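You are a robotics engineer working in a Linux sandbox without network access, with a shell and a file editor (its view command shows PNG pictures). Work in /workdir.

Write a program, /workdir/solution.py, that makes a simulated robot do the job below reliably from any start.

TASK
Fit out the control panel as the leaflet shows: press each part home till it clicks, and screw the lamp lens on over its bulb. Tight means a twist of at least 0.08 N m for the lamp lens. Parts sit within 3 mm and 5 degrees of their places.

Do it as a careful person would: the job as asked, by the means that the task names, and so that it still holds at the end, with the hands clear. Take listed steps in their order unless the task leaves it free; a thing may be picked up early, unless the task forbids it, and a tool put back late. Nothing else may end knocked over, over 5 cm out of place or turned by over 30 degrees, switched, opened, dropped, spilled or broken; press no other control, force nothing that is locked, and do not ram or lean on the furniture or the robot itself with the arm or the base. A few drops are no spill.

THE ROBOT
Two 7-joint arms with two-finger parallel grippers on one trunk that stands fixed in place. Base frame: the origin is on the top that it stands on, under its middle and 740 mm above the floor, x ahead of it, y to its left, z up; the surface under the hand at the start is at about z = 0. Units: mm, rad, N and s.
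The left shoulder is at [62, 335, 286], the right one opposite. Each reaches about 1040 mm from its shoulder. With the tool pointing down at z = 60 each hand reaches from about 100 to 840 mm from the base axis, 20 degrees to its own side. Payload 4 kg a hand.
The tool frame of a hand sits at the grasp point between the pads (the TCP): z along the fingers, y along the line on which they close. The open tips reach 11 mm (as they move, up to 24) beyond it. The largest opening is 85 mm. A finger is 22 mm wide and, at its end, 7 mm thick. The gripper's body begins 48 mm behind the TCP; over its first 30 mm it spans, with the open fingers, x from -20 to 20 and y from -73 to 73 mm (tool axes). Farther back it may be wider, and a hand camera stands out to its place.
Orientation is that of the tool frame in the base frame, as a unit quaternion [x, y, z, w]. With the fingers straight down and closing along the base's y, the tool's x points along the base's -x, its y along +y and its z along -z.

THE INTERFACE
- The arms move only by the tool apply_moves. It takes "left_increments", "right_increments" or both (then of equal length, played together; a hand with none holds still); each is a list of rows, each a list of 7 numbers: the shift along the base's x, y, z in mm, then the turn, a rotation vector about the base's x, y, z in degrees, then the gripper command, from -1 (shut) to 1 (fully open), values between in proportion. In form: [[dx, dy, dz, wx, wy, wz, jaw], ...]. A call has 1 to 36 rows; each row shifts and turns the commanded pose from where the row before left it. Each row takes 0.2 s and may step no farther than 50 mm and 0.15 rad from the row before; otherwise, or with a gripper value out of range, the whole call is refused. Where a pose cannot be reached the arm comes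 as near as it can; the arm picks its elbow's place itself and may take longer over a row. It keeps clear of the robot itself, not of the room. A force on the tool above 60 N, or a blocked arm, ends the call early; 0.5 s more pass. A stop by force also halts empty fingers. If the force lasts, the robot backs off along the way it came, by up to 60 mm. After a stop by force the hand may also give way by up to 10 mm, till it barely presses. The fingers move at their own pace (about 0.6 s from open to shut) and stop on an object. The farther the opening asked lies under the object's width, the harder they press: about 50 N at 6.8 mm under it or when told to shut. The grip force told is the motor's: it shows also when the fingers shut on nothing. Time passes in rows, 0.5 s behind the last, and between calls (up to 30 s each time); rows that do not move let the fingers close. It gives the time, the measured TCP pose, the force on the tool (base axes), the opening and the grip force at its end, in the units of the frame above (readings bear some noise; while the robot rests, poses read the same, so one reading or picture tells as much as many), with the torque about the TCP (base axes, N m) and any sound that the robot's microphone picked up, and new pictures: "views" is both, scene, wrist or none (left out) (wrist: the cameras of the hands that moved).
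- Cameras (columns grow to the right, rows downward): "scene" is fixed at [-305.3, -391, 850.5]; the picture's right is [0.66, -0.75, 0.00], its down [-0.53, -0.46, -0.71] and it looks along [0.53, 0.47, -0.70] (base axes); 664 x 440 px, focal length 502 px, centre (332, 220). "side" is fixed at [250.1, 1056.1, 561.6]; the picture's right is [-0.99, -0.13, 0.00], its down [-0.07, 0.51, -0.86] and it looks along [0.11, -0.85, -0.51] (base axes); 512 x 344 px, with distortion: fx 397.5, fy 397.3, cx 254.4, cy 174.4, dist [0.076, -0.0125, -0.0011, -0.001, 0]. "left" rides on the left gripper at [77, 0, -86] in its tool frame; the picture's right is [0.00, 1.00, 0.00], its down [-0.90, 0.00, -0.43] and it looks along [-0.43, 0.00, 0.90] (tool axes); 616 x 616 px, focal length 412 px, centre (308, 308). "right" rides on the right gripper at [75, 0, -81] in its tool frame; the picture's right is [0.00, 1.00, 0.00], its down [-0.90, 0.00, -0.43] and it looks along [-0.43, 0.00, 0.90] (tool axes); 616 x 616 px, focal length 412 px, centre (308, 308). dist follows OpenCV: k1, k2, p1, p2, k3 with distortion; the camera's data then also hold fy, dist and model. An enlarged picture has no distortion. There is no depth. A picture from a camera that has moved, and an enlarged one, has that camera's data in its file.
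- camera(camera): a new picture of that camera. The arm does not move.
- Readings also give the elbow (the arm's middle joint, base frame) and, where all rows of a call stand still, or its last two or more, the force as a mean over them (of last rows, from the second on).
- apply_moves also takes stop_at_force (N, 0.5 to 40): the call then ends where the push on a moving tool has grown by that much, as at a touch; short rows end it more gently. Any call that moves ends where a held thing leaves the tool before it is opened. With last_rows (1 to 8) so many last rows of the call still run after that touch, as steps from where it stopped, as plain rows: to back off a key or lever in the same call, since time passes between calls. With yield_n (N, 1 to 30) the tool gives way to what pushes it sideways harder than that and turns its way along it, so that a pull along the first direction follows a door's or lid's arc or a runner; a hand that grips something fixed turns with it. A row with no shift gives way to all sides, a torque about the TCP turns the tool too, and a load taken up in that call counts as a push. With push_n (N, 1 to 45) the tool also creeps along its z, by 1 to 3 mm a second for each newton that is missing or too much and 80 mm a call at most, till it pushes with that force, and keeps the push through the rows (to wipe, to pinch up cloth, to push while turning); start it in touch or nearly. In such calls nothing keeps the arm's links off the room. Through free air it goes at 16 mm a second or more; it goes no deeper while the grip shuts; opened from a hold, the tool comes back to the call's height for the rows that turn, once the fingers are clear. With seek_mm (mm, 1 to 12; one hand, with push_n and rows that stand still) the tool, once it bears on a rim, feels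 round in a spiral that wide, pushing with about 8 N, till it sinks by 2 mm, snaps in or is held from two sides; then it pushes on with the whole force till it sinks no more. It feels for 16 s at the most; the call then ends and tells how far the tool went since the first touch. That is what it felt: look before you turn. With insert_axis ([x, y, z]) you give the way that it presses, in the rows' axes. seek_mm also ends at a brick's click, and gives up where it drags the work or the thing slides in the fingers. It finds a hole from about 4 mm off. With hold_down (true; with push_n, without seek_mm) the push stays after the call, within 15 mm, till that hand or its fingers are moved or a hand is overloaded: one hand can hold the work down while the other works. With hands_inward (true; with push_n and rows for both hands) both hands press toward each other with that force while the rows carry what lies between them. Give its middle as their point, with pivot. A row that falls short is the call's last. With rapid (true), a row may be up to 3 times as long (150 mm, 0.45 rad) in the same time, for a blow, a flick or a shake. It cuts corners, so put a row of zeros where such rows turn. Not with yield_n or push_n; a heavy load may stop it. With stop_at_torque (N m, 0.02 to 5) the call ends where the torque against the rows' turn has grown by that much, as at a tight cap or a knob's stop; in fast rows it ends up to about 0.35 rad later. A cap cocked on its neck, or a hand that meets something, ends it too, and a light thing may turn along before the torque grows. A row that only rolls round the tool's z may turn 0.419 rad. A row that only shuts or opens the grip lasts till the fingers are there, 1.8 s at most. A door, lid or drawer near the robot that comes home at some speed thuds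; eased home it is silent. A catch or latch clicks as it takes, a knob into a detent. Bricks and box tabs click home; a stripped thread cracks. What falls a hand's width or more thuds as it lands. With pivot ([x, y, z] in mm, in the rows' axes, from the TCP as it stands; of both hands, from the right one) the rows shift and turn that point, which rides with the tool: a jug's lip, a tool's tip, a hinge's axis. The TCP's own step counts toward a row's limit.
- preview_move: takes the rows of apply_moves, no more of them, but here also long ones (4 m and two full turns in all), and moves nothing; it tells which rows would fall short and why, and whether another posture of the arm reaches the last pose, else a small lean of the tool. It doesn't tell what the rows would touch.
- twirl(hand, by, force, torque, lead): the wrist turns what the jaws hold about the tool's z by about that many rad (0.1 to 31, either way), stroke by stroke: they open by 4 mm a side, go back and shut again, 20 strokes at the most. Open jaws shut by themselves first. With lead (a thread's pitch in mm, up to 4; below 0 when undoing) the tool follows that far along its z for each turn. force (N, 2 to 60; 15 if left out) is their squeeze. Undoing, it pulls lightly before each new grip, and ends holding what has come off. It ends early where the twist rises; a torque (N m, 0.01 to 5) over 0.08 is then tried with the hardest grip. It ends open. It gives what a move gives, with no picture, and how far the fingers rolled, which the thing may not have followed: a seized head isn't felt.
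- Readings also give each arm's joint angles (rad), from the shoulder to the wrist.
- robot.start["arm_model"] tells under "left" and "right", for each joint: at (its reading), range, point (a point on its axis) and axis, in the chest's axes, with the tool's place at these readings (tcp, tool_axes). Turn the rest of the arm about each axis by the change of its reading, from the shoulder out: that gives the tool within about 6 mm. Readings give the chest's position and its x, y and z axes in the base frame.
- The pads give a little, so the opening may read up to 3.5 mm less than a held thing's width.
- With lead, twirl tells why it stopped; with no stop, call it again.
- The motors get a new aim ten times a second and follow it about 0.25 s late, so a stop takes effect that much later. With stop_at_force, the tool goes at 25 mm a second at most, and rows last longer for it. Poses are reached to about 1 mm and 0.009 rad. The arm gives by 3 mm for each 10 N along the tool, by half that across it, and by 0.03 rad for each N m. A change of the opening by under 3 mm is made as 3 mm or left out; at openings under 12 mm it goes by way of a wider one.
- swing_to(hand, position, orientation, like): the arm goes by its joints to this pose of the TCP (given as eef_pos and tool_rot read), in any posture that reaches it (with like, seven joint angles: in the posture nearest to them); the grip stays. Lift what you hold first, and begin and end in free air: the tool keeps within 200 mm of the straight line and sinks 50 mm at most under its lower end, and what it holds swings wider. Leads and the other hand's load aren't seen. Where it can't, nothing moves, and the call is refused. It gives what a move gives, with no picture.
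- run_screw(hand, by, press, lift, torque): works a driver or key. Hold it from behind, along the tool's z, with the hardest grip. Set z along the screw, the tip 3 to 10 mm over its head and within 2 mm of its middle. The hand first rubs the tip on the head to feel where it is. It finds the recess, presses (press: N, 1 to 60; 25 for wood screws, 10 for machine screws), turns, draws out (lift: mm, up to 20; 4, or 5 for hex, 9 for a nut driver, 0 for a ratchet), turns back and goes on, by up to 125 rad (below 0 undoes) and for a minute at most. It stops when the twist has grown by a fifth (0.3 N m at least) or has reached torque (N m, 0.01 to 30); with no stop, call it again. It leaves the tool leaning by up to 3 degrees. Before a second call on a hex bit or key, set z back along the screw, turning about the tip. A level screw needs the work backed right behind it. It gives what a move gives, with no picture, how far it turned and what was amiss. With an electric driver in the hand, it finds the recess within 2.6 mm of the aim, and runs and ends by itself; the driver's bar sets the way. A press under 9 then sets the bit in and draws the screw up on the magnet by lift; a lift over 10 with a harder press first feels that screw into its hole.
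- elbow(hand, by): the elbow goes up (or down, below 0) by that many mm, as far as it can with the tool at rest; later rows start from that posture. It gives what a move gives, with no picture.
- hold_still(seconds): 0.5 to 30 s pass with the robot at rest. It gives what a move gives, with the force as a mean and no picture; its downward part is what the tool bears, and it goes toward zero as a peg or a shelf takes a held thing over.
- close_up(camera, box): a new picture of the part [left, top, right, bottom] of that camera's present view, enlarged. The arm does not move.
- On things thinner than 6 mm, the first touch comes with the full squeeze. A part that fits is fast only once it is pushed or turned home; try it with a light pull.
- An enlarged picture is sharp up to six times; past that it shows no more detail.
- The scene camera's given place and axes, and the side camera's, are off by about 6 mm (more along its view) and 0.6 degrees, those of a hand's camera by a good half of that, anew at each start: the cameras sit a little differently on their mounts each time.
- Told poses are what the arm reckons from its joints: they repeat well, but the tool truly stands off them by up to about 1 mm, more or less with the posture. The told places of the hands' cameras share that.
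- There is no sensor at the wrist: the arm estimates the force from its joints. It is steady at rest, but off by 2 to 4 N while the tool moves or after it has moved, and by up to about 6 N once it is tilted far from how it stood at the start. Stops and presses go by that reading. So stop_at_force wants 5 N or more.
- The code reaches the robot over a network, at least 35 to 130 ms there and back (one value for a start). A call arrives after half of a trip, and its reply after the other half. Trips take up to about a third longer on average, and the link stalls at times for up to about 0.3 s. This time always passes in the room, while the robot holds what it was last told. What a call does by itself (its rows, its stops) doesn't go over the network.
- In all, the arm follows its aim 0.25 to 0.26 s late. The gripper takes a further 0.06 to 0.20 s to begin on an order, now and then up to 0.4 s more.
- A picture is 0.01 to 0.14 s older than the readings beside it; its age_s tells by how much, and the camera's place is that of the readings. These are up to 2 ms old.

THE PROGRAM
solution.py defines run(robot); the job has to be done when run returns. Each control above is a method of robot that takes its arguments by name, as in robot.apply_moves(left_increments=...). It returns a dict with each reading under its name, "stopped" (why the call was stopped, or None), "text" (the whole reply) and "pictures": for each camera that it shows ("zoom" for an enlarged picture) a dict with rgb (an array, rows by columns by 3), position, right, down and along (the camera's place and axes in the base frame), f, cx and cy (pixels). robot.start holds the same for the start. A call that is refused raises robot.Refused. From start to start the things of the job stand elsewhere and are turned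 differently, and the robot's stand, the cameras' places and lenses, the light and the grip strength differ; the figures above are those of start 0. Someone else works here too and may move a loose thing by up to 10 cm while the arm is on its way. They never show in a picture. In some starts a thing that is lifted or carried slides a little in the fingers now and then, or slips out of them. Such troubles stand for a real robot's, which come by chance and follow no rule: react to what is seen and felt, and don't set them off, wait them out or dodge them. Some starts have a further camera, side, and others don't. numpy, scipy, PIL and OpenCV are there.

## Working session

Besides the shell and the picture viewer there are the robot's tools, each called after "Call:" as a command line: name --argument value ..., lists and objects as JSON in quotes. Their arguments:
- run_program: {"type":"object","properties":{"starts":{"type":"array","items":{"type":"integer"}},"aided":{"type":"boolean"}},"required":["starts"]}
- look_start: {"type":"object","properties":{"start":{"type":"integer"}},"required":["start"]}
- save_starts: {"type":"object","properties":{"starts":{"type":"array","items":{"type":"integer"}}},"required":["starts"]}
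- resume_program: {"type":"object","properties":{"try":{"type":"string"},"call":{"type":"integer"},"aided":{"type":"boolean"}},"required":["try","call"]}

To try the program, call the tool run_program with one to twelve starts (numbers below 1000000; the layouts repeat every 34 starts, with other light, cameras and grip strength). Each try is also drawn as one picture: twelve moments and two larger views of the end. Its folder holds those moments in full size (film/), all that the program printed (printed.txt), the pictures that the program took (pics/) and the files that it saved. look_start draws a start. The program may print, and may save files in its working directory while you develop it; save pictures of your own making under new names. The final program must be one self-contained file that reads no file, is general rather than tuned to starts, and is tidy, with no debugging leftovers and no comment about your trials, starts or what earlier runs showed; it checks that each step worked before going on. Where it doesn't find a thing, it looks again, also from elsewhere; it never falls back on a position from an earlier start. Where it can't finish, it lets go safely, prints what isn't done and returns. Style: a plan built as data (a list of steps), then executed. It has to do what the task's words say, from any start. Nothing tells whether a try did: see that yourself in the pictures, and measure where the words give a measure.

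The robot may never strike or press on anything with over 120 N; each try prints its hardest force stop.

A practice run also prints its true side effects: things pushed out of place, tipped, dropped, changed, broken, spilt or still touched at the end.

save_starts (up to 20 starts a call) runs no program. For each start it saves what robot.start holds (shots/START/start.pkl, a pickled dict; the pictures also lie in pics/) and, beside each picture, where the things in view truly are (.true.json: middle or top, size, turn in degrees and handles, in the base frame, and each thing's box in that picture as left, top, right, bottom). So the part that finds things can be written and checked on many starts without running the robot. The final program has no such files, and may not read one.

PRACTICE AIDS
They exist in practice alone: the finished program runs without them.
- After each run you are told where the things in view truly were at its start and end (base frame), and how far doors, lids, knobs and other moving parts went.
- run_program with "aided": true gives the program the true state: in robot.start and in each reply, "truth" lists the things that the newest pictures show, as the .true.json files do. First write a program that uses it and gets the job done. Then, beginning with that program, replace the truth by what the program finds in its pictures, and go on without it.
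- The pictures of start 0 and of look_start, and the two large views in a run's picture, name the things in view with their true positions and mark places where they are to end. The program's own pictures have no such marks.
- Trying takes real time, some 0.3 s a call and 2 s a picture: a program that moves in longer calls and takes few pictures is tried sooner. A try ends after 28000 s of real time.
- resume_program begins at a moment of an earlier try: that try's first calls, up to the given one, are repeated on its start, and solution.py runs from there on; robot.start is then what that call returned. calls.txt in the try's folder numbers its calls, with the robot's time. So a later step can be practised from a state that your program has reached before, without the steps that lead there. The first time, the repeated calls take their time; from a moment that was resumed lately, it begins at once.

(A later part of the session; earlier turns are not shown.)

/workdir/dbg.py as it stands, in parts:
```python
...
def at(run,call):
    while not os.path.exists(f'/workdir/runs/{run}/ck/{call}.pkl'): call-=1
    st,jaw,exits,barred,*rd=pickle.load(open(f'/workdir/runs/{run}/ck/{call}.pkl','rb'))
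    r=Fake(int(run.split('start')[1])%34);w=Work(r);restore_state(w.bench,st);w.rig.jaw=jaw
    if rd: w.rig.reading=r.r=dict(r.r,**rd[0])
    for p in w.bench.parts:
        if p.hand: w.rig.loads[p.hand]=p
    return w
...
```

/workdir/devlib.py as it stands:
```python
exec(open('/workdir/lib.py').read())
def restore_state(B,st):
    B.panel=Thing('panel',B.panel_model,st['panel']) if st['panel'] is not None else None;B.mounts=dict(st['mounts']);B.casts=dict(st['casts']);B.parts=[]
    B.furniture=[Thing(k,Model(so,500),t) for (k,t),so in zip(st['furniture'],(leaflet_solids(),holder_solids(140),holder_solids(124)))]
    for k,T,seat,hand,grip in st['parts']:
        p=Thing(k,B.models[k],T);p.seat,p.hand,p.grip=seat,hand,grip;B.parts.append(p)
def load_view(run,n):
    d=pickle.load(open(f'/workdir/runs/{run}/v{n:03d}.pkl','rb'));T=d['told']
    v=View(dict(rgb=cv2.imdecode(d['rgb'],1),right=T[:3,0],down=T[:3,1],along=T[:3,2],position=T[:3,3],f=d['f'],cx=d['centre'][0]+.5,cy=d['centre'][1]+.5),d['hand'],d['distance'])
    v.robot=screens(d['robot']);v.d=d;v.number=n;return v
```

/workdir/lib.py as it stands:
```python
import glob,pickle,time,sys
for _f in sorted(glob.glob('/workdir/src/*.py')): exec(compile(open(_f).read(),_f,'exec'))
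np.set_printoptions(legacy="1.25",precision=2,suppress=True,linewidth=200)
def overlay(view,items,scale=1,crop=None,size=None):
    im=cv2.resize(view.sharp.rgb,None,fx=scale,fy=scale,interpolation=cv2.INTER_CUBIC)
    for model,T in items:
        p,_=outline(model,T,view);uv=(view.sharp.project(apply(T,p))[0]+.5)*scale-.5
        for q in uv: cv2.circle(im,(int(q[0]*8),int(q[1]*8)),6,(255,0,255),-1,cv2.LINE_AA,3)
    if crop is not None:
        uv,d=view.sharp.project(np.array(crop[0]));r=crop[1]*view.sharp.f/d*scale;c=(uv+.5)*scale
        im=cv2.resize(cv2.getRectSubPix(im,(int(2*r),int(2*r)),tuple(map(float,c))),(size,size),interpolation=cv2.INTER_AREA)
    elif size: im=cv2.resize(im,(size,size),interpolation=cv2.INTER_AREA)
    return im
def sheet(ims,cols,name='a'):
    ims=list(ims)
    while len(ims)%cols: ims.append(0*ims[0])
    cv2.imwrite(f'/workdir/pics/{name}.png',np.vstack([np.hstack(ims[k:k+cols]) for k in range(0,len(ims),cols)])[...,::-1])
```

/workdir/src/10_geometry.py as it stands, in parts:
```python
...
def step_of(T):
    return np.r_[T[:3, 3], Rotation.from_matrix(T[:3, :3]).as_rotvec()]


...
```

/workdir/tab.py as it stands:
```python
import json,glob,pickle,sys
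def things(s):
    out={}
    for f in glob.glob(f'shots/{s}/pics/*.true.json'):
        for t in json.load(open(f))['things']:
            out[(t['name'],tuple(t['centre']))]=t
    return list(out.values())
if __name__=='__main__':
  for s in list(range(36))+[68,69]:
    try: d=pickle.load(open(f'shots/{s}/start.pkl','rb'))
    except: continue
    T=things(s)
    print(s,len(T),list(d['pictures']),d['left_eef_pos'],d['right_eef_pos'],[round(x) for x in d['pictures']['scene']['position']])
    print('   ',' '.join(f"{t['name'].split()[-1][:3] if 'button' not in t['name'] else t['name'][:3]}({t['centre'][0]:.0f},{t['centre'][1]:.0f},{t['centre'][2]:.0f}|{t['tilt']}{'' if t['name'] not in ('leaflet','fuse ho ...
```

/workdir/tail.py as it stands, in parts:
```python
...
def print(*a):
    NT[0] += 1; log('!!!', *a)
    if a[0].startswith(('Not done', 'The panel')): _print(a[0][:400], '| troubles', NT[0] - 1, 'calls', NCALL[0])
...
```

```bash
cd /workdir && sed -n 250,347p src/50_vision.py; sed -n 1,42p src/55_bench.py; cat dbg.py
```

```text
            lever = (apply(T, points) - centred[:3, 3]) @ axes[:3, :3]
            by_camera = -np.hstack([planes, np.cross(local, planes)])
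            J = np.hstack([facing, np.cross(lever, facing), by_camera, by_camera])
            scale = np.maximum(tolerance, 0.45 * local[:, 2] / view.sharp.f)
            weight = 0.15 * np.clip(contrast / 12 - 0.3, 0, 1) / scale ** 2 / (1 + (miss / scale) ** 2) ** 2
            columns = np.r_[np.arange(6), own, mount]
            normal[np.ix_(columns, columns)] += J.T @ (J * weight[:, None])
            pull[columns] += J.T @ (weight * miss)
        state = state - np.linalg.solve(normal, pull)
    return axes @ nudge(state) @ inverse(axes) @ start, state


def fit(model, start, views, reaches, spread, axes=None, guess=None):
    """The pose near start at which the model's edges lie on the pictures' edges, and the share of them that does."""
    axes = pose(None, apply(start, model.middle)) if axes is None else axes
    T = start if guess is None else guess
    state = np.r_[step_of(inverse(axes) @ T @ inverse(start) @ axes), np.zeros(6 * len(views) + 12)]
    for reach in reaches:
        seen = [view.pose @ inverse(view.pose @ nudge(state[6 * k + 6:6 * k + 12])) @ T for k, view in enumerate(views)]
        found = [find_edges(model, S, view, reach) for S, view in zip(seen, views)]
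        T, state = adjust(found, views, start, axes, spread, reach * np.array([0.8, 0.5, 0.3, 0.3]), state)
    shares = []
    for k, (view, (points, planes, contrast)) in enumerate(zip(views, found)):
        local = apply(inverse(view.pose @ nudge(state[6 * k + 6:6 * k + 12])) @ T, points)
        close = np.abs((planes * local).sum(1)) < np.maximum(0.35, 0.8 * local[:, 2] / view.sharp.f)
        shares += list(close * np.clip(contrast / 10 - 0.3, 0, 1))
    return T, sum(shares) / (len(shares) + 5)


CUBE_TURNS = Rotation.create_group("O").as_matrix()
LYING_TURNS = np.array([turn(Z, yaw) @ R for yaw in range(0, 90, 10) for R in CUBE_TURNS])


def centred(model, turns, middles):
    return poses_of(turns, middles - turns @ model.middle)


def best_poses(model, poses, views, count):
    return poses[np.argsort(-judge(model, poses, views))[:count]]


def sharpen(model, poses, views, reaches=(2, 1.5, 1, 0.6)):
    """Fit the edges from several poses; gives the fit that explains most, and the share of its edges that show."""
    fits = [fit(model, T, views, reaches, spread_of(3, 8)) for T in poses]
    matched = [(share - 0.4) * sum(len(outline(model, T, view)[0]) for view in views) for T, share in fits]
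    return fits[np.argmax(judge(model, np.array([T for T, _ in fits]), views) + 10 * np.array(matched))]


def flipped(model, T, views):
    """The best fit among the turns of a part that leave the bulk of it where it is."""
    turns = [R for R in CUBE_TURNS if np.abs(np.abs(R) @ model.size - model.size).max() < 2.5]
    return sharpen(model, [T @ about(model.middle, R) for R in turns], views, (1.5, 1, 0.6))


def hole_below(model, T, views):
    """The pose of a button head, turned over if need be so that the face with the hole is its underside."""
    squareness = [unit(view.eye - apply(T, model.middle)) @ T[:3, 2] for view in views]
    k = np.argmax(np.abs(squareness))
    spokes = np.array([turn(Z, angle) @ X for angle in range(0, 360, 15)])
    rings = apply(T, np.multiply.outer((4, 8), spokes) + Z * model.high[2] * (squareness[k] > 0))
    pixels, shown = views[k].lookup(rings)
    inner, outer = views[k].rgb[pixels].mean(2)[:, shown.all(0)]
    if abs(squareness[k]) < 0.55 or len(inner) < 16 or (np.mean(inner < 0.75 * outer) > 0.3) == (squareness[k] < 0):
        return T
    return T @ about(model.middle, turn(Y, 180))


def locate(model, middle, views, guesses=(), breadth=1):
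    """The pose of a part that lies about at this place in any attitude, and the share of its edges that show."""
    lying = centred(model, LYING_TURNS, middle)
    lying[:, 2, 3] = -(LYING_TURNS[:, 2] @ model.corners.T).min(1)
    anyhow = centred(model, Rotation.from_quat(RANDOM.normal(size=(900, 4))).as_matrix(), middle)
    seeds = [best_poses(model, poses, views, 20) for poses in (anyhow, lying)]
    poses, _ = climb(model, np.vstack(seeds), views, spread_of(5, 12), 8, 16, keep=0.7 + 0.03 * breadth)
    first, _ = sharpen(model, [*poses[:breadth], *guesses], views, (4, 2.5, 1.5, 1))
    turned = centred(model, first[:3, :3] @ CUBE_TURNS, apply(first, model.middle))
    poses, _ = climb(model, np.vstack([turned, poses]), views, spread_of(2.5, 8), 7, 16, keep=0.75)
    return sharpen(model, [first, *poses[:2 + breadth // 2]], views)


def pinpoint(model, T, views):
    """Like locate, but again and again till the edges fit well or nothing better turns up."""
    start, share, same = T, 0, 0
    for _ in range(6):
        middle = apply(start if share < 0.5 else T, model.middle) + RANDOM.normal(0, 2, 3)
        T, better = flipped(model, locate(model, middle, views, [T], 6)[0], views)
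        same, share = same + 1 if better < share + 0.02 else 0, better
        if share > 0.84 - 0.12 * same:
            break
    return T, share


def track(model, T, views, axes, spread):
    """Follow a part that is expected at the pose T, give or take the spread; gives its pose and share of edges."""
    axes = pose(axes, apply(T, model.middle))
    poses, _ = climb(model, [T] * 6, views, 2 * spread, 8, 24, axes[:3, :3], 0.8)
    fits = [fit(model, T, views, (1.5, 1, 0.7, 0.6), spread, axes, guess) for guess in (T, poses[0])]
    return fits[int(fits[1][1] > fits[0][1] + 0.04)]
BENCH_LOW, BENCH_HIGH = np.array([-395.0, -648.0]), np.array([410.0, 648.0])
HERE = np.eye(4)
MARGIN = 0.8
PROOF = 1.52
TOP = block((350, 0, -100), (1600, 2800, 200))
# Beside the panel's origin: the wall, and what may stand on the neighbours' benches.
SURROUNDINGS = np.array([block((620, 0, 500), (400, 2800, 1000))]
                        + [block((100, s * 1000, 65), (1200, 680, 130)) for s in (-1, 1)]
                        + [block((350, s * 1000, 140), (500, 680, 280)) for s in (-1, 1)])
UNSEEN = np.array([block((350, 0, 30), (1000, 2400, 60)), block((700, 0, 140), (520, 1300, 290)),
                   block((900, 0, 500), (360, 2400, 1000))])


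class Thing:
    """Something on the bench. A part also has a record: how often it was tried and shifted, and the margin that
    the fingers keep from its surroundings."""

    def __init__(self, kind, model, T):
        self.kind, self.model, self.pose = kind, model, T
        self.seat = self.hand = self.grip = None
        self.tries, self.shifts, self.margin, self.certain = 0, 0, MARGIN, False

    @property
    def middle(self):
        return apply(self.pose, self.model.middle)

    @property
    def blocks(self):
        return placed(self.pose, self.model.blocks)


def flat_poses(xs, ys, yaws):
    grid = grid_of(xs, ys, np.radians(yaws)).reshape(-1, 3)
    return poses_of(Rotation.from_rotvec(grid * Z).as_matrix(), grid * [1, 1, 0])


class Bench:
    """What is known of the bench: the panel, the furniture around it and the parts."""

    def __init__(self):
        self.models = {kind: Model(solids, 120 if kind == "bulb" else 240, "button" in kind)
                       for kind, solids in part_solids().items()}
exec(open('/workdir/devlib.py').read());exec(open('/workdir/fake.py').read())
import os
def at(run,call):
    while not os.path.exists(f'/workdir/runs/{run}/ck/{call}.pkl'): call-=1
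    st,jaw,exits,barred,*rd=pickle.load(open(f'/workdir/runs/{run}/ck/{call}.pkl','rb'))
    r=Fake(int(run.split('start')[1])%34);w=Work(r);restore_state(w.bench,st);w.rig.jaw=jaw
    if rd: w.rig.reading=r.r=dict(r.r,**rd[0])
    for p in w.bench.parts:
        if p.hand: w.rig.loads[p.hand]=p
    return w
def part_of(w,kind): return w.bench.loose(kind)[0]
```

```bash
cd /workdir && cat src/70_eyes.py src/90_job.py; ls runs/027_start121/ck | sort -n | head -20 | tr '\n' ' '; ls runs/027_start121/film; ls runs | grep 027
```

```text
CLEAR_SIGHT = unit([-0.2, 0, 1])
AHEAD, ACROSS = (180, 150, 210), (90, -90, 60, -60)
FIRST_LOOKS = ((310, 110, (90, 135)), (330, 300, (180, 135)), (200, 0, (180, 90)))


class Eyes:
    """Takes pictures with the hands' cameras and keeps the knowledge of the bench up to date."""

    def __init__(self, rig, bench):
        self.rig, self.bench, self.cameras = rig, bench, {}
        for hand in HANDS:
            view = View(rig.reading["pictures"][hand], hand, 1e3)
            self.cameras[hand] = Camera(inverse(rig.tool(hand)) @ view.told, view.f, view.centre, view.rgb)

    def look(self, hand, spot=None, radius=0.0):
        """A view of everything, or an enlarged one of what lies around a spot."""
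        rig, camera = self.rig, self.cameras[hand]
        rig.call("hold_still", seconds=0.5)
        box, distance = np.r_[0, 0, camera.size], 480.0
        if spot is not None:
            pixel, distance = camera.project(apply(camera.pose @ inverse(rig.tool(hand) @ camera.pose @ self.bench.mounts[hand]), spot))
            half = int(np.clip(radius * camera.f / distance, 52, camera.size.min() / 2))
            pixel = np.clip(pixel.round(), half, camera.size - half)
            box = np.r_[pixel - half, pixel + half]
        view = View(rig.robot.close_up(camera=hand, box=[int(side) for side in box])["pictures"]["zoom"], hand, distance)
        view.robot = screens(rig.own_blocks())
        return view

    def face(self, spot, distance, hands, yaws, tilt=0.0):
        """Bring the camera of an empty hand to where it sees the spot above the fingers; gives the hand or None."""
        options, fixed, hands = [], self.rig.fixed(), [hand for hand in hands if hand not in self.rig.loads]
        for lean in (tilt, tilt - 35, tilt + 25):
            for hand, yaw in itertools.product(hands, yaws):
                R = turn(Z, yaw) @ DOWN @ turn(Y, -lean)
                tool = pose(R, spot - R @ (self.cameras[hand].eye + distance * CLEAR_SIGHT))
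                free = clearance(placed(tool, self.rig.hand_blocks(hand)), np.vstack([fixed, LOW_AIR]), 30)[0] > 25
                if free and self.in_sight(spot, tool, hand) and (best := self.rig.posture_for(hand, [tool], fixed)):
                    options.append((best[0] + max(-SIDE[hand] * tool[1, 3], 0) / 100, hand, tool))
            if options:
                break
        for _, hand, tool in sorted(options, key=lambda option: option[0])[:2]:
            try:
                self.rig.visit(hand, [tool])
                self.rig.set_jaw(hand, OPEN)
                other = self.rig.body(OTHER[hand], self.rig.joints(OTHER[hand]))
                if clearance(other, rod(spot, tool[:3, 3], 1)[None], 100)[0] < 0.25 * distance:
                    self.rig.park(OTHER[hand])
                return hand
            except Trouble:
                continue
        return None

    def in_sight(self, spot, tool, hand):
        """Whether neither the leaflet nor the robot's stand would hide the spot."""
        eye = apply(tool, self.cameras[hand].eye)
        tall = np.vstack([TRUNK, self.rig.columns] + [thing.blocks for thing in self.bench.furniture[:1]])
        return clearance(rod(eye, spot + 45 * unit(eye - spot), 1)[None], tall, 1)[0] > 0

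    def find_panel(self):
        views = []
        for x, y, yaws in FIRST_LOOKS:
            for hand in HANDS:
                if self.face(np.array([x, SIDE[hand] * y, 0.0]), 480, [hand], [SIDE[hand] * yaw for yaw in yaws]):
                    views.append(self.look(hand))
            if views and self.bench.find_panel(views):
                return views
        raise Missing("the panel is nowhere to be seen")

    def sweep(self, stations):
        """Views of places on the bench, each given with the camera's distance, the hand's yaws and its tilt."""
        views = []
        for place, distance, yaws, tilt in stations:
            if hand := self.face(place, distance, HANDS, yaws, tilt):
                views.append(self.look(hand))
        return views

    def stations(self, places, distance, yaws, tilt=0.0):
        """Stations for a sweep over places that are given from the panel's middle."""
        return [(apply(self.bench.panel.pose, (x, y, 0)), distance, yaws, tilt) for x, y in places]

    def overview(self):
        stations = []
        for s in (1, -1):
            stations += self.stations([(150, s * 110), (-190, s * 150), (-190, s * 440), (110, s * 420)], 480, AHEAD)
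            stations += self.stations([(-20, s * 400)], 480, ACROSS[:2])
        return stations

    def survey(self):
        """Find the panel, calibrate the cameras on it, and find the furniture and the parts."""
        bench = self.bench
        views = self.find_panel()
        for hand in HANDS:
            s = SIDE[hand]
            for x, y, yaw in ((0, 0, s * 90), (-20, s * 70, 180), (0, -s * 20, -s * 90)):
                if self.face(apply(bench.panel.pose, (x, y, 20)), 300, [hand], (yaw, yaw - 25, yaw + 25)):
                    views.append(self.look(hand))
        bench.calibrate(views)
        views += self.sweep(self.overview())
        bench.find_furniture(views)
        self.confirm(bench.find_parts(views))

    def confirm(self, finds):
        """Take a close look at the best of some faint finds, and add those that prove to be missing parts."""
        bench, tried = self.bench, []
        for part in finds:
            fresh = all(np.linalg.norm(part.middle - place) > 20 for kind, place in tried if kind == part.kind)
            if len(tried) < 6 and fresh and bench.missing(part.kind) and bench.plausible(part):
                tried.append((part.kind, part.middle))
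                if view := self.study(part, []):
                    T, share = pinpoint(part.model, part.pose, bench.prepare([view]))
                    part.pose = tidied(part.kind, bench.settled(part, T, view.eye))
                    if bench.trust(part.model, T, share, [view]) + share > PROOF and bench.plausible(part):
                        bench.adopt(part)
                    else:
                        bench.refuted.append(tried[-1])

    def tours(self):
        """Sweeps for a search: around the leads, in the panel, over the whole bench, and from ever other sides."""
        leads, self.bench.leads = self.bench.leads[-2:], []
        yield [(lead, 330, yaws, 0) for lead in leads for yaws in (AHEAD + (0,), ACROSS, (135, -135, 45, -45))]
        yield [station for yaws in (AHEAD, (90, 60), (-90, -60)) for station in self.stations([(0, 80), (0, -80)], 250, yaws)]
        yield self.overview() + self.stations([(0, 0)], 400, AHEAD)
        rows = [[(x, y) for y in range(-540, 541, 216)] for x in (190, -30, -230)]
        for yaws, tilt in ((AHEAD, 0), (ACROSS, 15), ((135, -135, 0), 25)):
            yield self.stations(rows[0] + rows[1][::-1] + rows[2], 330, yaws, tilt)

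    def search(self, kinds):
        """Look till no part of these kinds is missing, or there is nowhere left to look."""
        for stations in self.tours():
            if not any(map(self.bench.missing, kinds)):
                break
            if views := self.sweep(stations):
                self.bench.review(views)
                self.confirm(self.bench.find_parts(views))

    def study(self, part, seen):
        """A close view of a part from above, from a side that the views so far lack; or None."""
        ways = [np.degrees(np.arctan2(*(view.eye - part.middle)[1::-1])) + 180 for view in seen]
        yaws = sorted(range(0, 360, 45), key=lambda yaw: sum(math.cos(math.radians(yaw - way)) for way in ways))
        for distance, choice in itertools.product((230, 320), (yaws[:3], yaws)):
            if hand := self.face(part.middle, distance, HANDS, choice):
                return self.look(hand, part.middle, part.model.radius + 30)
        return None
PATIENCE, ROUNDS = 12, 2
Step = collections.namedtuple("Step", "name action arguments needs")


def plan():
    """The job as a list of steps, in the leaflet's order; each names the steps that it can't do without."""
    steps = [Step("survey the bench", Work.survey, (), ())]
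    for kind, seats in SEATS.items():
        for number in range(len(seats)):
            name = f"{kind} {number + 1} of {len(seats)}" if len(seats) > 1 else f"the {kind}"
            if kind == "lens":
                steps.append(Step(f"screw on {name}", Work.fit_part, (kind, number, Work.screw_home), (steps[0].name, "press in the bulb")))
            else:
                steps.append(Step(f"press in {name}", Work.fit_part, (kind, number, Work.press_home), (steps[0].name,)))
    return steps + [Step("take the hands clear", Work.retire, (), ())]


def carry_out(work, step):
    """Try a step till it works; gives None then, and otherwise the last reason why it didn't."""
    reason, patience = None, PATIENCE
    work.rig.barred.clear()
    while patience > 0:
        try:
            if reason:
                work.recover()
            step.action(work, *step.arguments)
            return None
        except Trouble as trouble:
            reason, patience = str(trouble), patience - trouble.cost
            print(f"{step.name}: {reason}")
    with contextlib.suppress(Trouble):
        work.recover()
    return reason


def run(robot):
    """Work through the plan; if anything stays undone, go through it again. Steps that are done do nothing."""
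    work, undone = Work(robot), {}
    for _ in range(ROUNDS):
        undone = {}
        for step in plan():
            lacking = [name for name in step.needs if name in undone]
            if reason := f"it needs the step '{lacking[0]}'" if lacking else carry_out(work, step):
                undone[step.name] = reason
        if not undone:
            break
    print("Not done: " + "; ".join(f"{name} ({reason})" for name, reason in undone.items()) if undone else "The panel is fitted out.")
1.pkl 2.pkl 3.pkl 5.pkl 6.pkl 7.pkl 8.pkl 10.pkl 11.pkl 12.pkl 14.pkl 15.pkl 16.pkl 18.pkl 19.pkl 21.pkl 22.pkl 24.pkl 25.pkl 27.pkl 00_0s.png
01_62s.png
02_117s.png
03_206s.png
04_389s.png
05_616s.png
06_1001s.png
07_1344s.png
08_1684s.png
09_1988s.png
10_2467s.png
11_2939s.png
027_start116
027_start117
027_start118
027_start119
027_start120
027_start121
027_start122
027_start123
```

```bash
cd /workdir && cat devlib.py | head -80; cat > /tmp/a.py <<'E'
exec(open('/workdir/dbg.py').read())
np.set_printoptions(precision=2,suppress=True,linewidth=200)
for c in (16,30,37,78,100,1047):
    w=at('027_start121',c); b=w.bench
    print(c, None if b.panel is None else step_of(b.panel.pose), {h:step_of(m) for h,m in b.mounts.items()}, b.casts)
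    for t in b.furniture: print('  ',t.kind,step_of(t.pose))
E
python3 /tmp/a.py; python3 tab.py 19 | head -40
```

```text
exec(open('/workdir/lib.py').read())
def restore_state(B,st):
    B.panel=Thing('panel',B.panel_model,st['panel']) if st['panel'] is not None else None;B.mounts=dict(st['mounts']);B.casts=dict(st['casts']);B.parts=[]
    B.furniture=[Thing(k,Model(so,500),t) for (k,t),so in zip(st['furniture'],(leaflet_solids(),holder_solids(140),holder_solids(124)))]
    for k,T,seat,hand,grip in st['parts']:
        p=Thing(k,B.models[k],T);p.seat,p.hand,p.grip=seat,hand,grip;B.parts.append(p)
def load_view(run,n):
    d=pickle.load(open(f'/workdir/runs/{run}/v{n:03d}.pkl','rb'));T=d['told']
    v=View(dict(rgb=cv2.imdecode(d['rgb'],1),right=T[:3,0],down=T[:3,1],along=T[:3,2],position=T[:3,3],f=d['f'],cx=d['centre'][0]+.5,cy=d['centre'][1]+.5),d['hand'],d['distance'])
    v.robot=screens(d['robot']);v.d=d;v.number=n;return v
16 None {'left': array([0., 0., 0., 0., 0., 0.]), 'right': array([0., 0., 0., 0., 0., 0.])} {'left': array([-0.08, -0.12]), 'right': array([0.03, 0.07])}
30 [320.96  31.46   0.     0.     0.    -0.  ] {'left': array([0., 0., 0., 0., 0., 0.]), 'right': array([0., 0., 0., 0., 0., 0.])} {'left': array([-0.09, -0.13]), 'right': array([0.03, 0.07])}
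37 [319.54  29.81   0.18   0.     0.    -0.  ] {'left': array([0., 0., 0., 0., 0., 0.]), 'right': array([-4.74, -1.4 ,  5.59, -0.  ,  0.  ,  0.  ])} {'left': array([-0.09, -0.13]), 'right': array([0.02, 0.08])}
78 [319.54  29.81   0.18   0.     0.    -0.  ] {'left': array([0., 0., 0., 0., 0., 0.]), 'right': array([-4.74, -1.4 ,  5.59, -0.  ,  0.  ,  0.  ])} {'left': array([-0.09, -0.13]), 'right': array([0.02, 0.08])}
   leaflet [ 629.42 -139.12    0.07    0.      0.      0.22]
   holder [286.3  230.04   0.2   -0.     0.     0.  ]
   holder [ 329.26 -279.91    0.19    0.      0.     -0.  ]
100 [319.54  29.81   0.18   0.     0.    -0.  ] {'left': array([0., 0., 0., 0., 0., 0.]), 'right': array([-4.74, -1.4 ,  5.59, -0.  ,  0.  ,  0.  ])} {'left': array([-0.09, -0.13]), 'right': array([0.02, 0.08])}
   leaflet [ 629.42 -139.12    0.07    0.      0.      0.22]
   holder [286.3  230.04   0.2   -0.     0.     0.  ]
   holder [ 329.26 -279.91    0.19    0.      0.     -0.  ]
1047 [319.54  29.81   0.18   0.     0.    -0.  ] {'left': array([0., 0., 0., 0., 0., 0.]), 'right': array([-4.74, -1.4 ,  5.59, -0.  ,  0.  ,  0.  ])} {'left': array([-0.09, -0.13]), 'right': array([0.02, 0.08])}
   leaflet [ 629.42 -139.12    0.07    0.      0.      0.22]
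   holder [286.3  230.04   0.2   -0.     0.     0.  ]
   holder [ 329.26 -279.91    0.19    0.      0.     -0.  ]
0 16 ['scene', 'right', 'left', 'side'] [435.8, 451.2, 269.4] [368.8, 74.6, 320.8] [-305, -391, 850]
    fus(413,554,12|100) fus(343,365,12|100) fus(103,153,12|100) plu(453,594,7|90) plu(216,383,7|90) rel(169,120,11|90) rel(163,-100,11|90) rel(140,7,11|90) tim(461,53,29|60) bul(317,-9,7|90) len(494,404,15|90) gre(209,-39,8|0) bla(111,-223,8|0) red(301,-313,12|0) hol(285,490,9|0 y-90) lea(581,143,133|0 y-90)
1 16 ['scene', 'right', 'left', 'side'] [456.1, 57.1, 259.7] [376.5, -264.1, 342.9] [424, -862, 772]
    fus(253,339,12|100) fus(108,-102,12|100) fus(21,128,12|100) plu(133,142,7|90) plu(491,202,7|90) rel(408,-521,11|90) rel(170,-157,11|90) rel(152,-492,11|90) tim(421,-358,22|90) bul(322,-255,15|90) len(424,167,15|90) gre(457,-445,8|0) bla(298,-315,8|0) red(285,-579,12|0) lea(574,-179,133|0 y-90) hol(285,190,9|0 y-90)
2 16 ['scene', 'right', 'left', 'side'] [444.5, 116.4, 289.9] [446.3, -309.9, 294.1] [310, 796, 708]
    fus(450,423,12|100) fus(513,278,12|100) fus(422,179,13|82) plu(476,63,7|90) plu(156,211,7|90) rel(194,-260,11|90) rel(246,-322,11|90) rel(132,-406,11|90) tim(101,-5,22|90) bul(282,-218,7|90) len(355,159,15|90) gre(161,77,8|0) bla(132,-267,8|0) red(178,-504,12|0) lea(604,-23,133|0 y-84) hol(330,-330,9|0)
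3 16 ['scene', 'right', 'left', 'side'] [538.9, 70.4, 318.8] [359.1, -286.6, 332.8] [-443, -1073, 1339]
    fus(491,289,12|100) fus(163,12,12|100) fus(421,228,12|100) plu(160,327,7|90) plu(236,422,7|90) rel(234,-388,11|90) rel(451,-398,11|90) rel(351,-200,11|90) tim(121,-96,22|90) bul(241,-451,7|90) len(111,257,15|90) gre(230,-320,8|0) bla(102,-193,8|0) red(221,-226,12|0) lea(578,-111,133|0 y-96) hol(330,-330,9|0)
4 16 ['scene', 'right', 'left', 'side'] [585.8, -42.0, 257.3] [433.2, -393.3, 296.9] [-456, -1330, 1166]
    fus(71,195,12|100) fus(437,134,12|100) fus(492,251,12|100) plu(178,137,7|90) plu(132,92,7|90) rel(359,-505,11|90) rel(426,-378,11|90) rel(302,-264,11|90) tim(463,-463,22|90) bul(424,-301,7|90) len(219,374,15|90) gre(99,-82,8|0) bla(213,-322,8|0) red(154,-459,12|0) lea(587,-145,133|0 y-95) hol(330,-380,9|0)
5 16 ['scene', 'right', 'left', 'side'] [458.0, -39.3, 359.5] [168.6, -662.9, 312.6] [408, -1016, 691]
    fus(350,208,12|100) fus(343,-31,12|100) fus(67,-81,12|100) plu(160,-134,7|90) plu(471,61,7|90) rel(207,-401,17|103) rel(303,-250,19|90) rel(169,-464,11|90) tim(293,-681,22|90) bul(500,-592,7|90) len(275,-35,15|90) gre(148,-359,8|0) bla(105,-619,8|0) red(47,-509,12|0) hol(330,-530,9|0) lea(598,-255,133|0 y-93)
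6 16 ['scene', 'right', 'left', 'side'] [432.3, 156.5, 294.1] [487.5, -240.6, 317.1] [376, -885, 759]
    fus(418,299,12|100) fus(220,389,12|100) fus(235,128,12|100) plu(445,189,7|90) plu(129,26,7|90) rel(319,-249,11|90) rel(362,-117,25|51) rel(104,-465,11|90) tim(398,-530,22|90) bul(173,-270,7|90) len(56,102,15|90) gre(100,-536,8|0) bla(92,-52,8|0) red(69,-185,12|0) lea(534,-99,133|0 y-81) hol(235,240,9|0 y-90)
7 16 ['scene', 'right', 'left', 'side'] [542.4, -29.3, 291.0] [494.8, -505.5, 337.7] [304, -866, 810]
    fus(327,326,12|100) fus(243,85,12|100) fus(157,208,12|100) plu(385,98,7|90) plu(121,63,7|90) rel(148,-160,11|90) rel(290,-301,11|90) rel(146,-360,11|90) tim(38,-517,22|90) bul(362,-216,11|90) len(458,127,15|90) gre(165,-431,8|0) bla(285,-600,8|0) red(131,-261,12|0) lea(609,-140,133|0 y-88) hol(330,-430,9|0)
8 16 ['scene', 'right', 'left', 'side'] [417.4, 533.0, 269.1] [371.1, 60.9, 259.8] [-434, 1078, 892]
    fus(393,370,17|80) fus(125,453,12|100) fus(232,474,12|100) plu(180,378,7|90) plu(262,376,7|90) rel(488,127,11|90) rel(224,-65,11|90) rel(466,-74,11|90) tim(63,-151,22|90) bul(175,1,7|90) len(293,634,15|90) gre(114,-249,8|0) bla(132,-69,8|0) red(549,-163,12|0) hol(324,493,9|0 y-89) lea(614,128,133|0 y-89)
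9 16 ['scene', 'right', 'left', 'side'] [415.8, 195.7, 298.6] [427.5, -167.2, 314.3] [-524, -855, 1445]
    fus(148,269,12|100) fus(331,279,12|100) fus(457,199,14|105) plu(160,155,7|90) plu(429,445,7|90) rel(150,7,11|90) rel(129,-66,11|90) rel(181,-59,11|90) tim(154,-295,22|90) bul(106,-168,7|90) len(52,429,15|90) gre(215,-177,8|0) bla(440,-184,8|0) red(571,-256,12|0) lea(604,141,133|0 y-87) hol(330,-230,9|0)
10 16 ['scene', 'right', 'left', 'side'] [434.0, 152.2, 318.9] [497.6, -219.0, 290.3] [219, 910, 681]
    fus(310,280,12|100) fus(302,536,12|100) fus(390,476,12|100) plu(444,248,7|90) plu(457,324,7|90) rel(406,-233,32|7) rel(461,-325,11|90) rel(252,-368,11|90) tim(53,-148,22|90) bul(265,-143,7|90) len(172,293,15|90) gre(118,129,8|0) bla(344,-122,8|0) red(178,-235,12|0) lea(573,-38,133|0 y-91) hol(379,-267,9|0)
11 16 ['scene', 'right', 'left', 'side'] [428.1, 167.3, 317.9] [465.2, -281.3, 316.0] [-126, -412, 970]
    fus(301,342,27|0) fus(251,479,12|100) fus(124,81,12|100) plu(341,270,7|90) plu(367,364,7|90) rel(133,-52,11|90) rel(281,-108,28|32) rel(393,-293,11|90) tim(151,-213,22|90) bul(270,-458,7|90) len(49,206,15|90) gre(68,-247,8|0) bla(399,-166,8|0) red(40,-150,12|0) lea(543,-6,133|0 y-94) hol(280,-280,9|0)
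12 16 ['scene', 'right', 'left', 'side'] [366.4, 88.7, 336.5] [365.7, -278.6, 348.1] [-255, -463, 971]
    fus(373,405,12|100) fus(383,173,14|107) fus(162,44,12|100) plu(180,219,7|90) plu(484,259,7|90) rel(320,-53,19|90) rel(388,-464,11|90) rel(287,-470,11|90) tim(434,-69,37|0) bul(49,-249,7|90) len(143,294,15|90) gre(119,-167,8|0) bla(116,-231,8|0) red(362,-210,12|0) hol(330,-330,9|0) lea(621,-6,133|0 y-91)
13 16 ['scene', 'right', 'left', 'side'] [440.4, 128.6, 295.6] [480.6, -253.2, 287.6] [573, 772, 684]
    fus(90,134,12|100) fus(205,491,12|100) fus(338,497,12|100) plu(425,202,19|116) plu(278,208,7|90) rel(239,-175,11|90) rel(343,1,32|0) rel(413,-228,11|90) tim(120,3,22|90) bul(182,-152,7|90) len(168,154,15|90) gre(155,-63,8|0) bla(268,-415,8|0) red(43,-90,12|0) lea(558,9,133|0 y-90) hol(330,-280,9|0)
14 15 ['scene', 'right', 'left', 'side'] [538.6, -71.4, 304.8] [443.7, -549.2, 318.8] [-298, -784, 1256]
    fus(77,113,12|100) fus(361,322,12|100) fus(416,188,12|100) plu(243,260,7|90) plu(147,184,7|90) rel(425,-478,11|90) rel(451,-419,11|90) rel(414,-201,15|90) tim(273,-589,22|90) bul(187,-366,7|90) len(430,117,15|90) bla(421,-566,8|0) red(69,-418,12|0) lea(584,-85,133|0 y-93) hol(330,-430,9|0)
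15 16 ['scene', 'right', 'left', 'side'] [437.7, 322.2, 259.2] [451.2, -89.3, 293.3] [-54, 574, 1007]
    fus(180,284,12|100) fus(156,206,12|100) fus(309,270,12|100) plu(322,523,7|90) plu(167,493,7|90) rel(175,23,11|90) rel(158,-140,11|90) rel(207,-361,11|90) tim(545,-304,22|90) bul(431,-241,7|90) len(512,232,15|90) gre(222,-268,8|0) bla(63,-251,8|0) red(212,-204,12|0) lea(599,-25,133|0 y-85) hol(285,390,9|0 y-90)
16 16 ['scene', 'right', 'left', 'side'] [499.6, 292.0, 265.1] [537.2, -244.6, 252.9] [-382, 978, 948]
    fus(530,361,12|100) fus(-8,198,12|100) fus(266,525,12|100) plu(377,516,7|90) plu(215,258,15|90) rel(307,-96,19|104) rel(145,-274,11|90) rel(388,-92,26|30) tim(491,-274,22|90) bul(229,-398,7|90) len(343,271,15|90) gre(504,-188,8|0) bla(229,-188,8|0) red(153,-2,12|0) lea(561,76,133|0 y-91) hol(366,-201,9|0)
17 16 ['scene', 'right', 'left', 'side'] [366.9, 85.4, 330.4] [423.3, -180.6, 355.9] [-238, 441, 977]
    fus(309,172,12|100) fus(132,59,12|100) fus(419,369,12|100) plu(182,434,7|90) plu(455,62,7|90) rel(217,-282,11|90) rel(158,-108,11|90) rel(150,-391,11|90) tim(467,-453,22|90) bul(309,-214,7|90) len(383,241,15|90) gre(82,-100,8|0) bla(437,-336,8|0) red(43,-177,12|0) lea(593,-95,133|0 y-93) hol(330,-330,9|0)
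18 16 ['scene', 'right', 'left', 'side'] [455.8, 511.5, 257.4] [374.2, 39.2, 293.0] [-336, -180, 911]
    fus(187,706,12|100) fus(200,423,14|67) fus(320,705,12|100) plu(333,571,7|90) plu(393,451,7|90) rel(98,-23,11|90) rel(363,-48,11|90) rel(114,55,11|90) tim(-9,-175,22|90) bul(316,4,7|90) len(-41,384,15|90) gre(297,-228,8|0) bla(139,-146,8|0) red(260,43,12|0) lea(555,277,133|0 y-95) hol(264,-79,9|0)
19 16 ['scene', 'right', 'left', 'side'] [449.0, 99.2, 271.2] [435.9, -325.1, 264.3] [-154, -575, 943]
    fus(29,212,12|100) fus(501,340,12|100) fus(159,114,12|100) plu(392,208,15|90) plu(319,216,7|90) rel(471,-219,11|90) rel(370,-169,11|90) rel(298,-96,19|90) tim(129,-18,22|90) bul(247,-433,7|90) len(425,293,15|90) gre(283,-166,8|0) bla(151,-225,8|0) red(167,-388,12|0) lea(583,63,133|0 y-92) hol(330,-280,9|0)
```

View /workdir/runs/027_start121/film/02_117s.png

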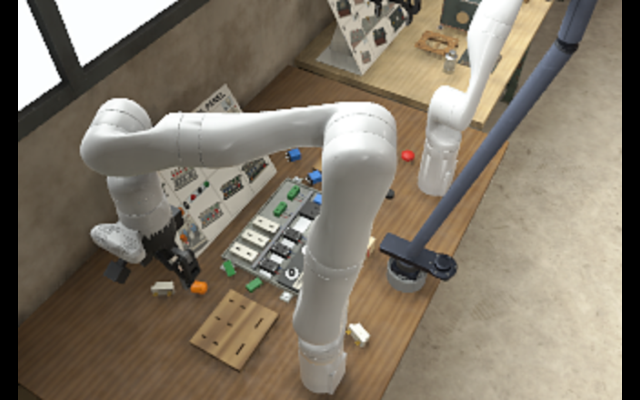

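```bash
cd /workdir && cat > /tmp/a.py <<'E'
exec(open('/workdir/dbg.py').read())
ims=[]
for n in (5,6,9,11,14,16):
    v=load_view('027_start121',n); print(n,v.hand,v.sharp.rgb.shape,v.sharp.f,v.f,v.sharp.centre); ims.append(cv2.resize(v.sharp.rgb,(616,616)))
im=np.vstack([np.hstack(ims[:3]),np.hstack(ims[3:])])
cv2.imwrite('/workdir/pics/a.png',im[...,::-1])
E
python3 /tmp/a.py
```

```text
5 left (616, 616, 3) 412.5 412.5 [307.5 307.5]
6 left (616, 616, 3) 412.5 412.5 [307.5 307.5]
9 right (616, 616, 3) 412.5 412.5 [307.5 307.5]
11 left (616, 616, 3) 412.5 412.5 [307.5 307.5]
14 left (616, 616, 3) 412.5 412.5 [307.5 307.5]
16 right (616, 616, 3) 412.5 412.5 [307.5 307.5]
```

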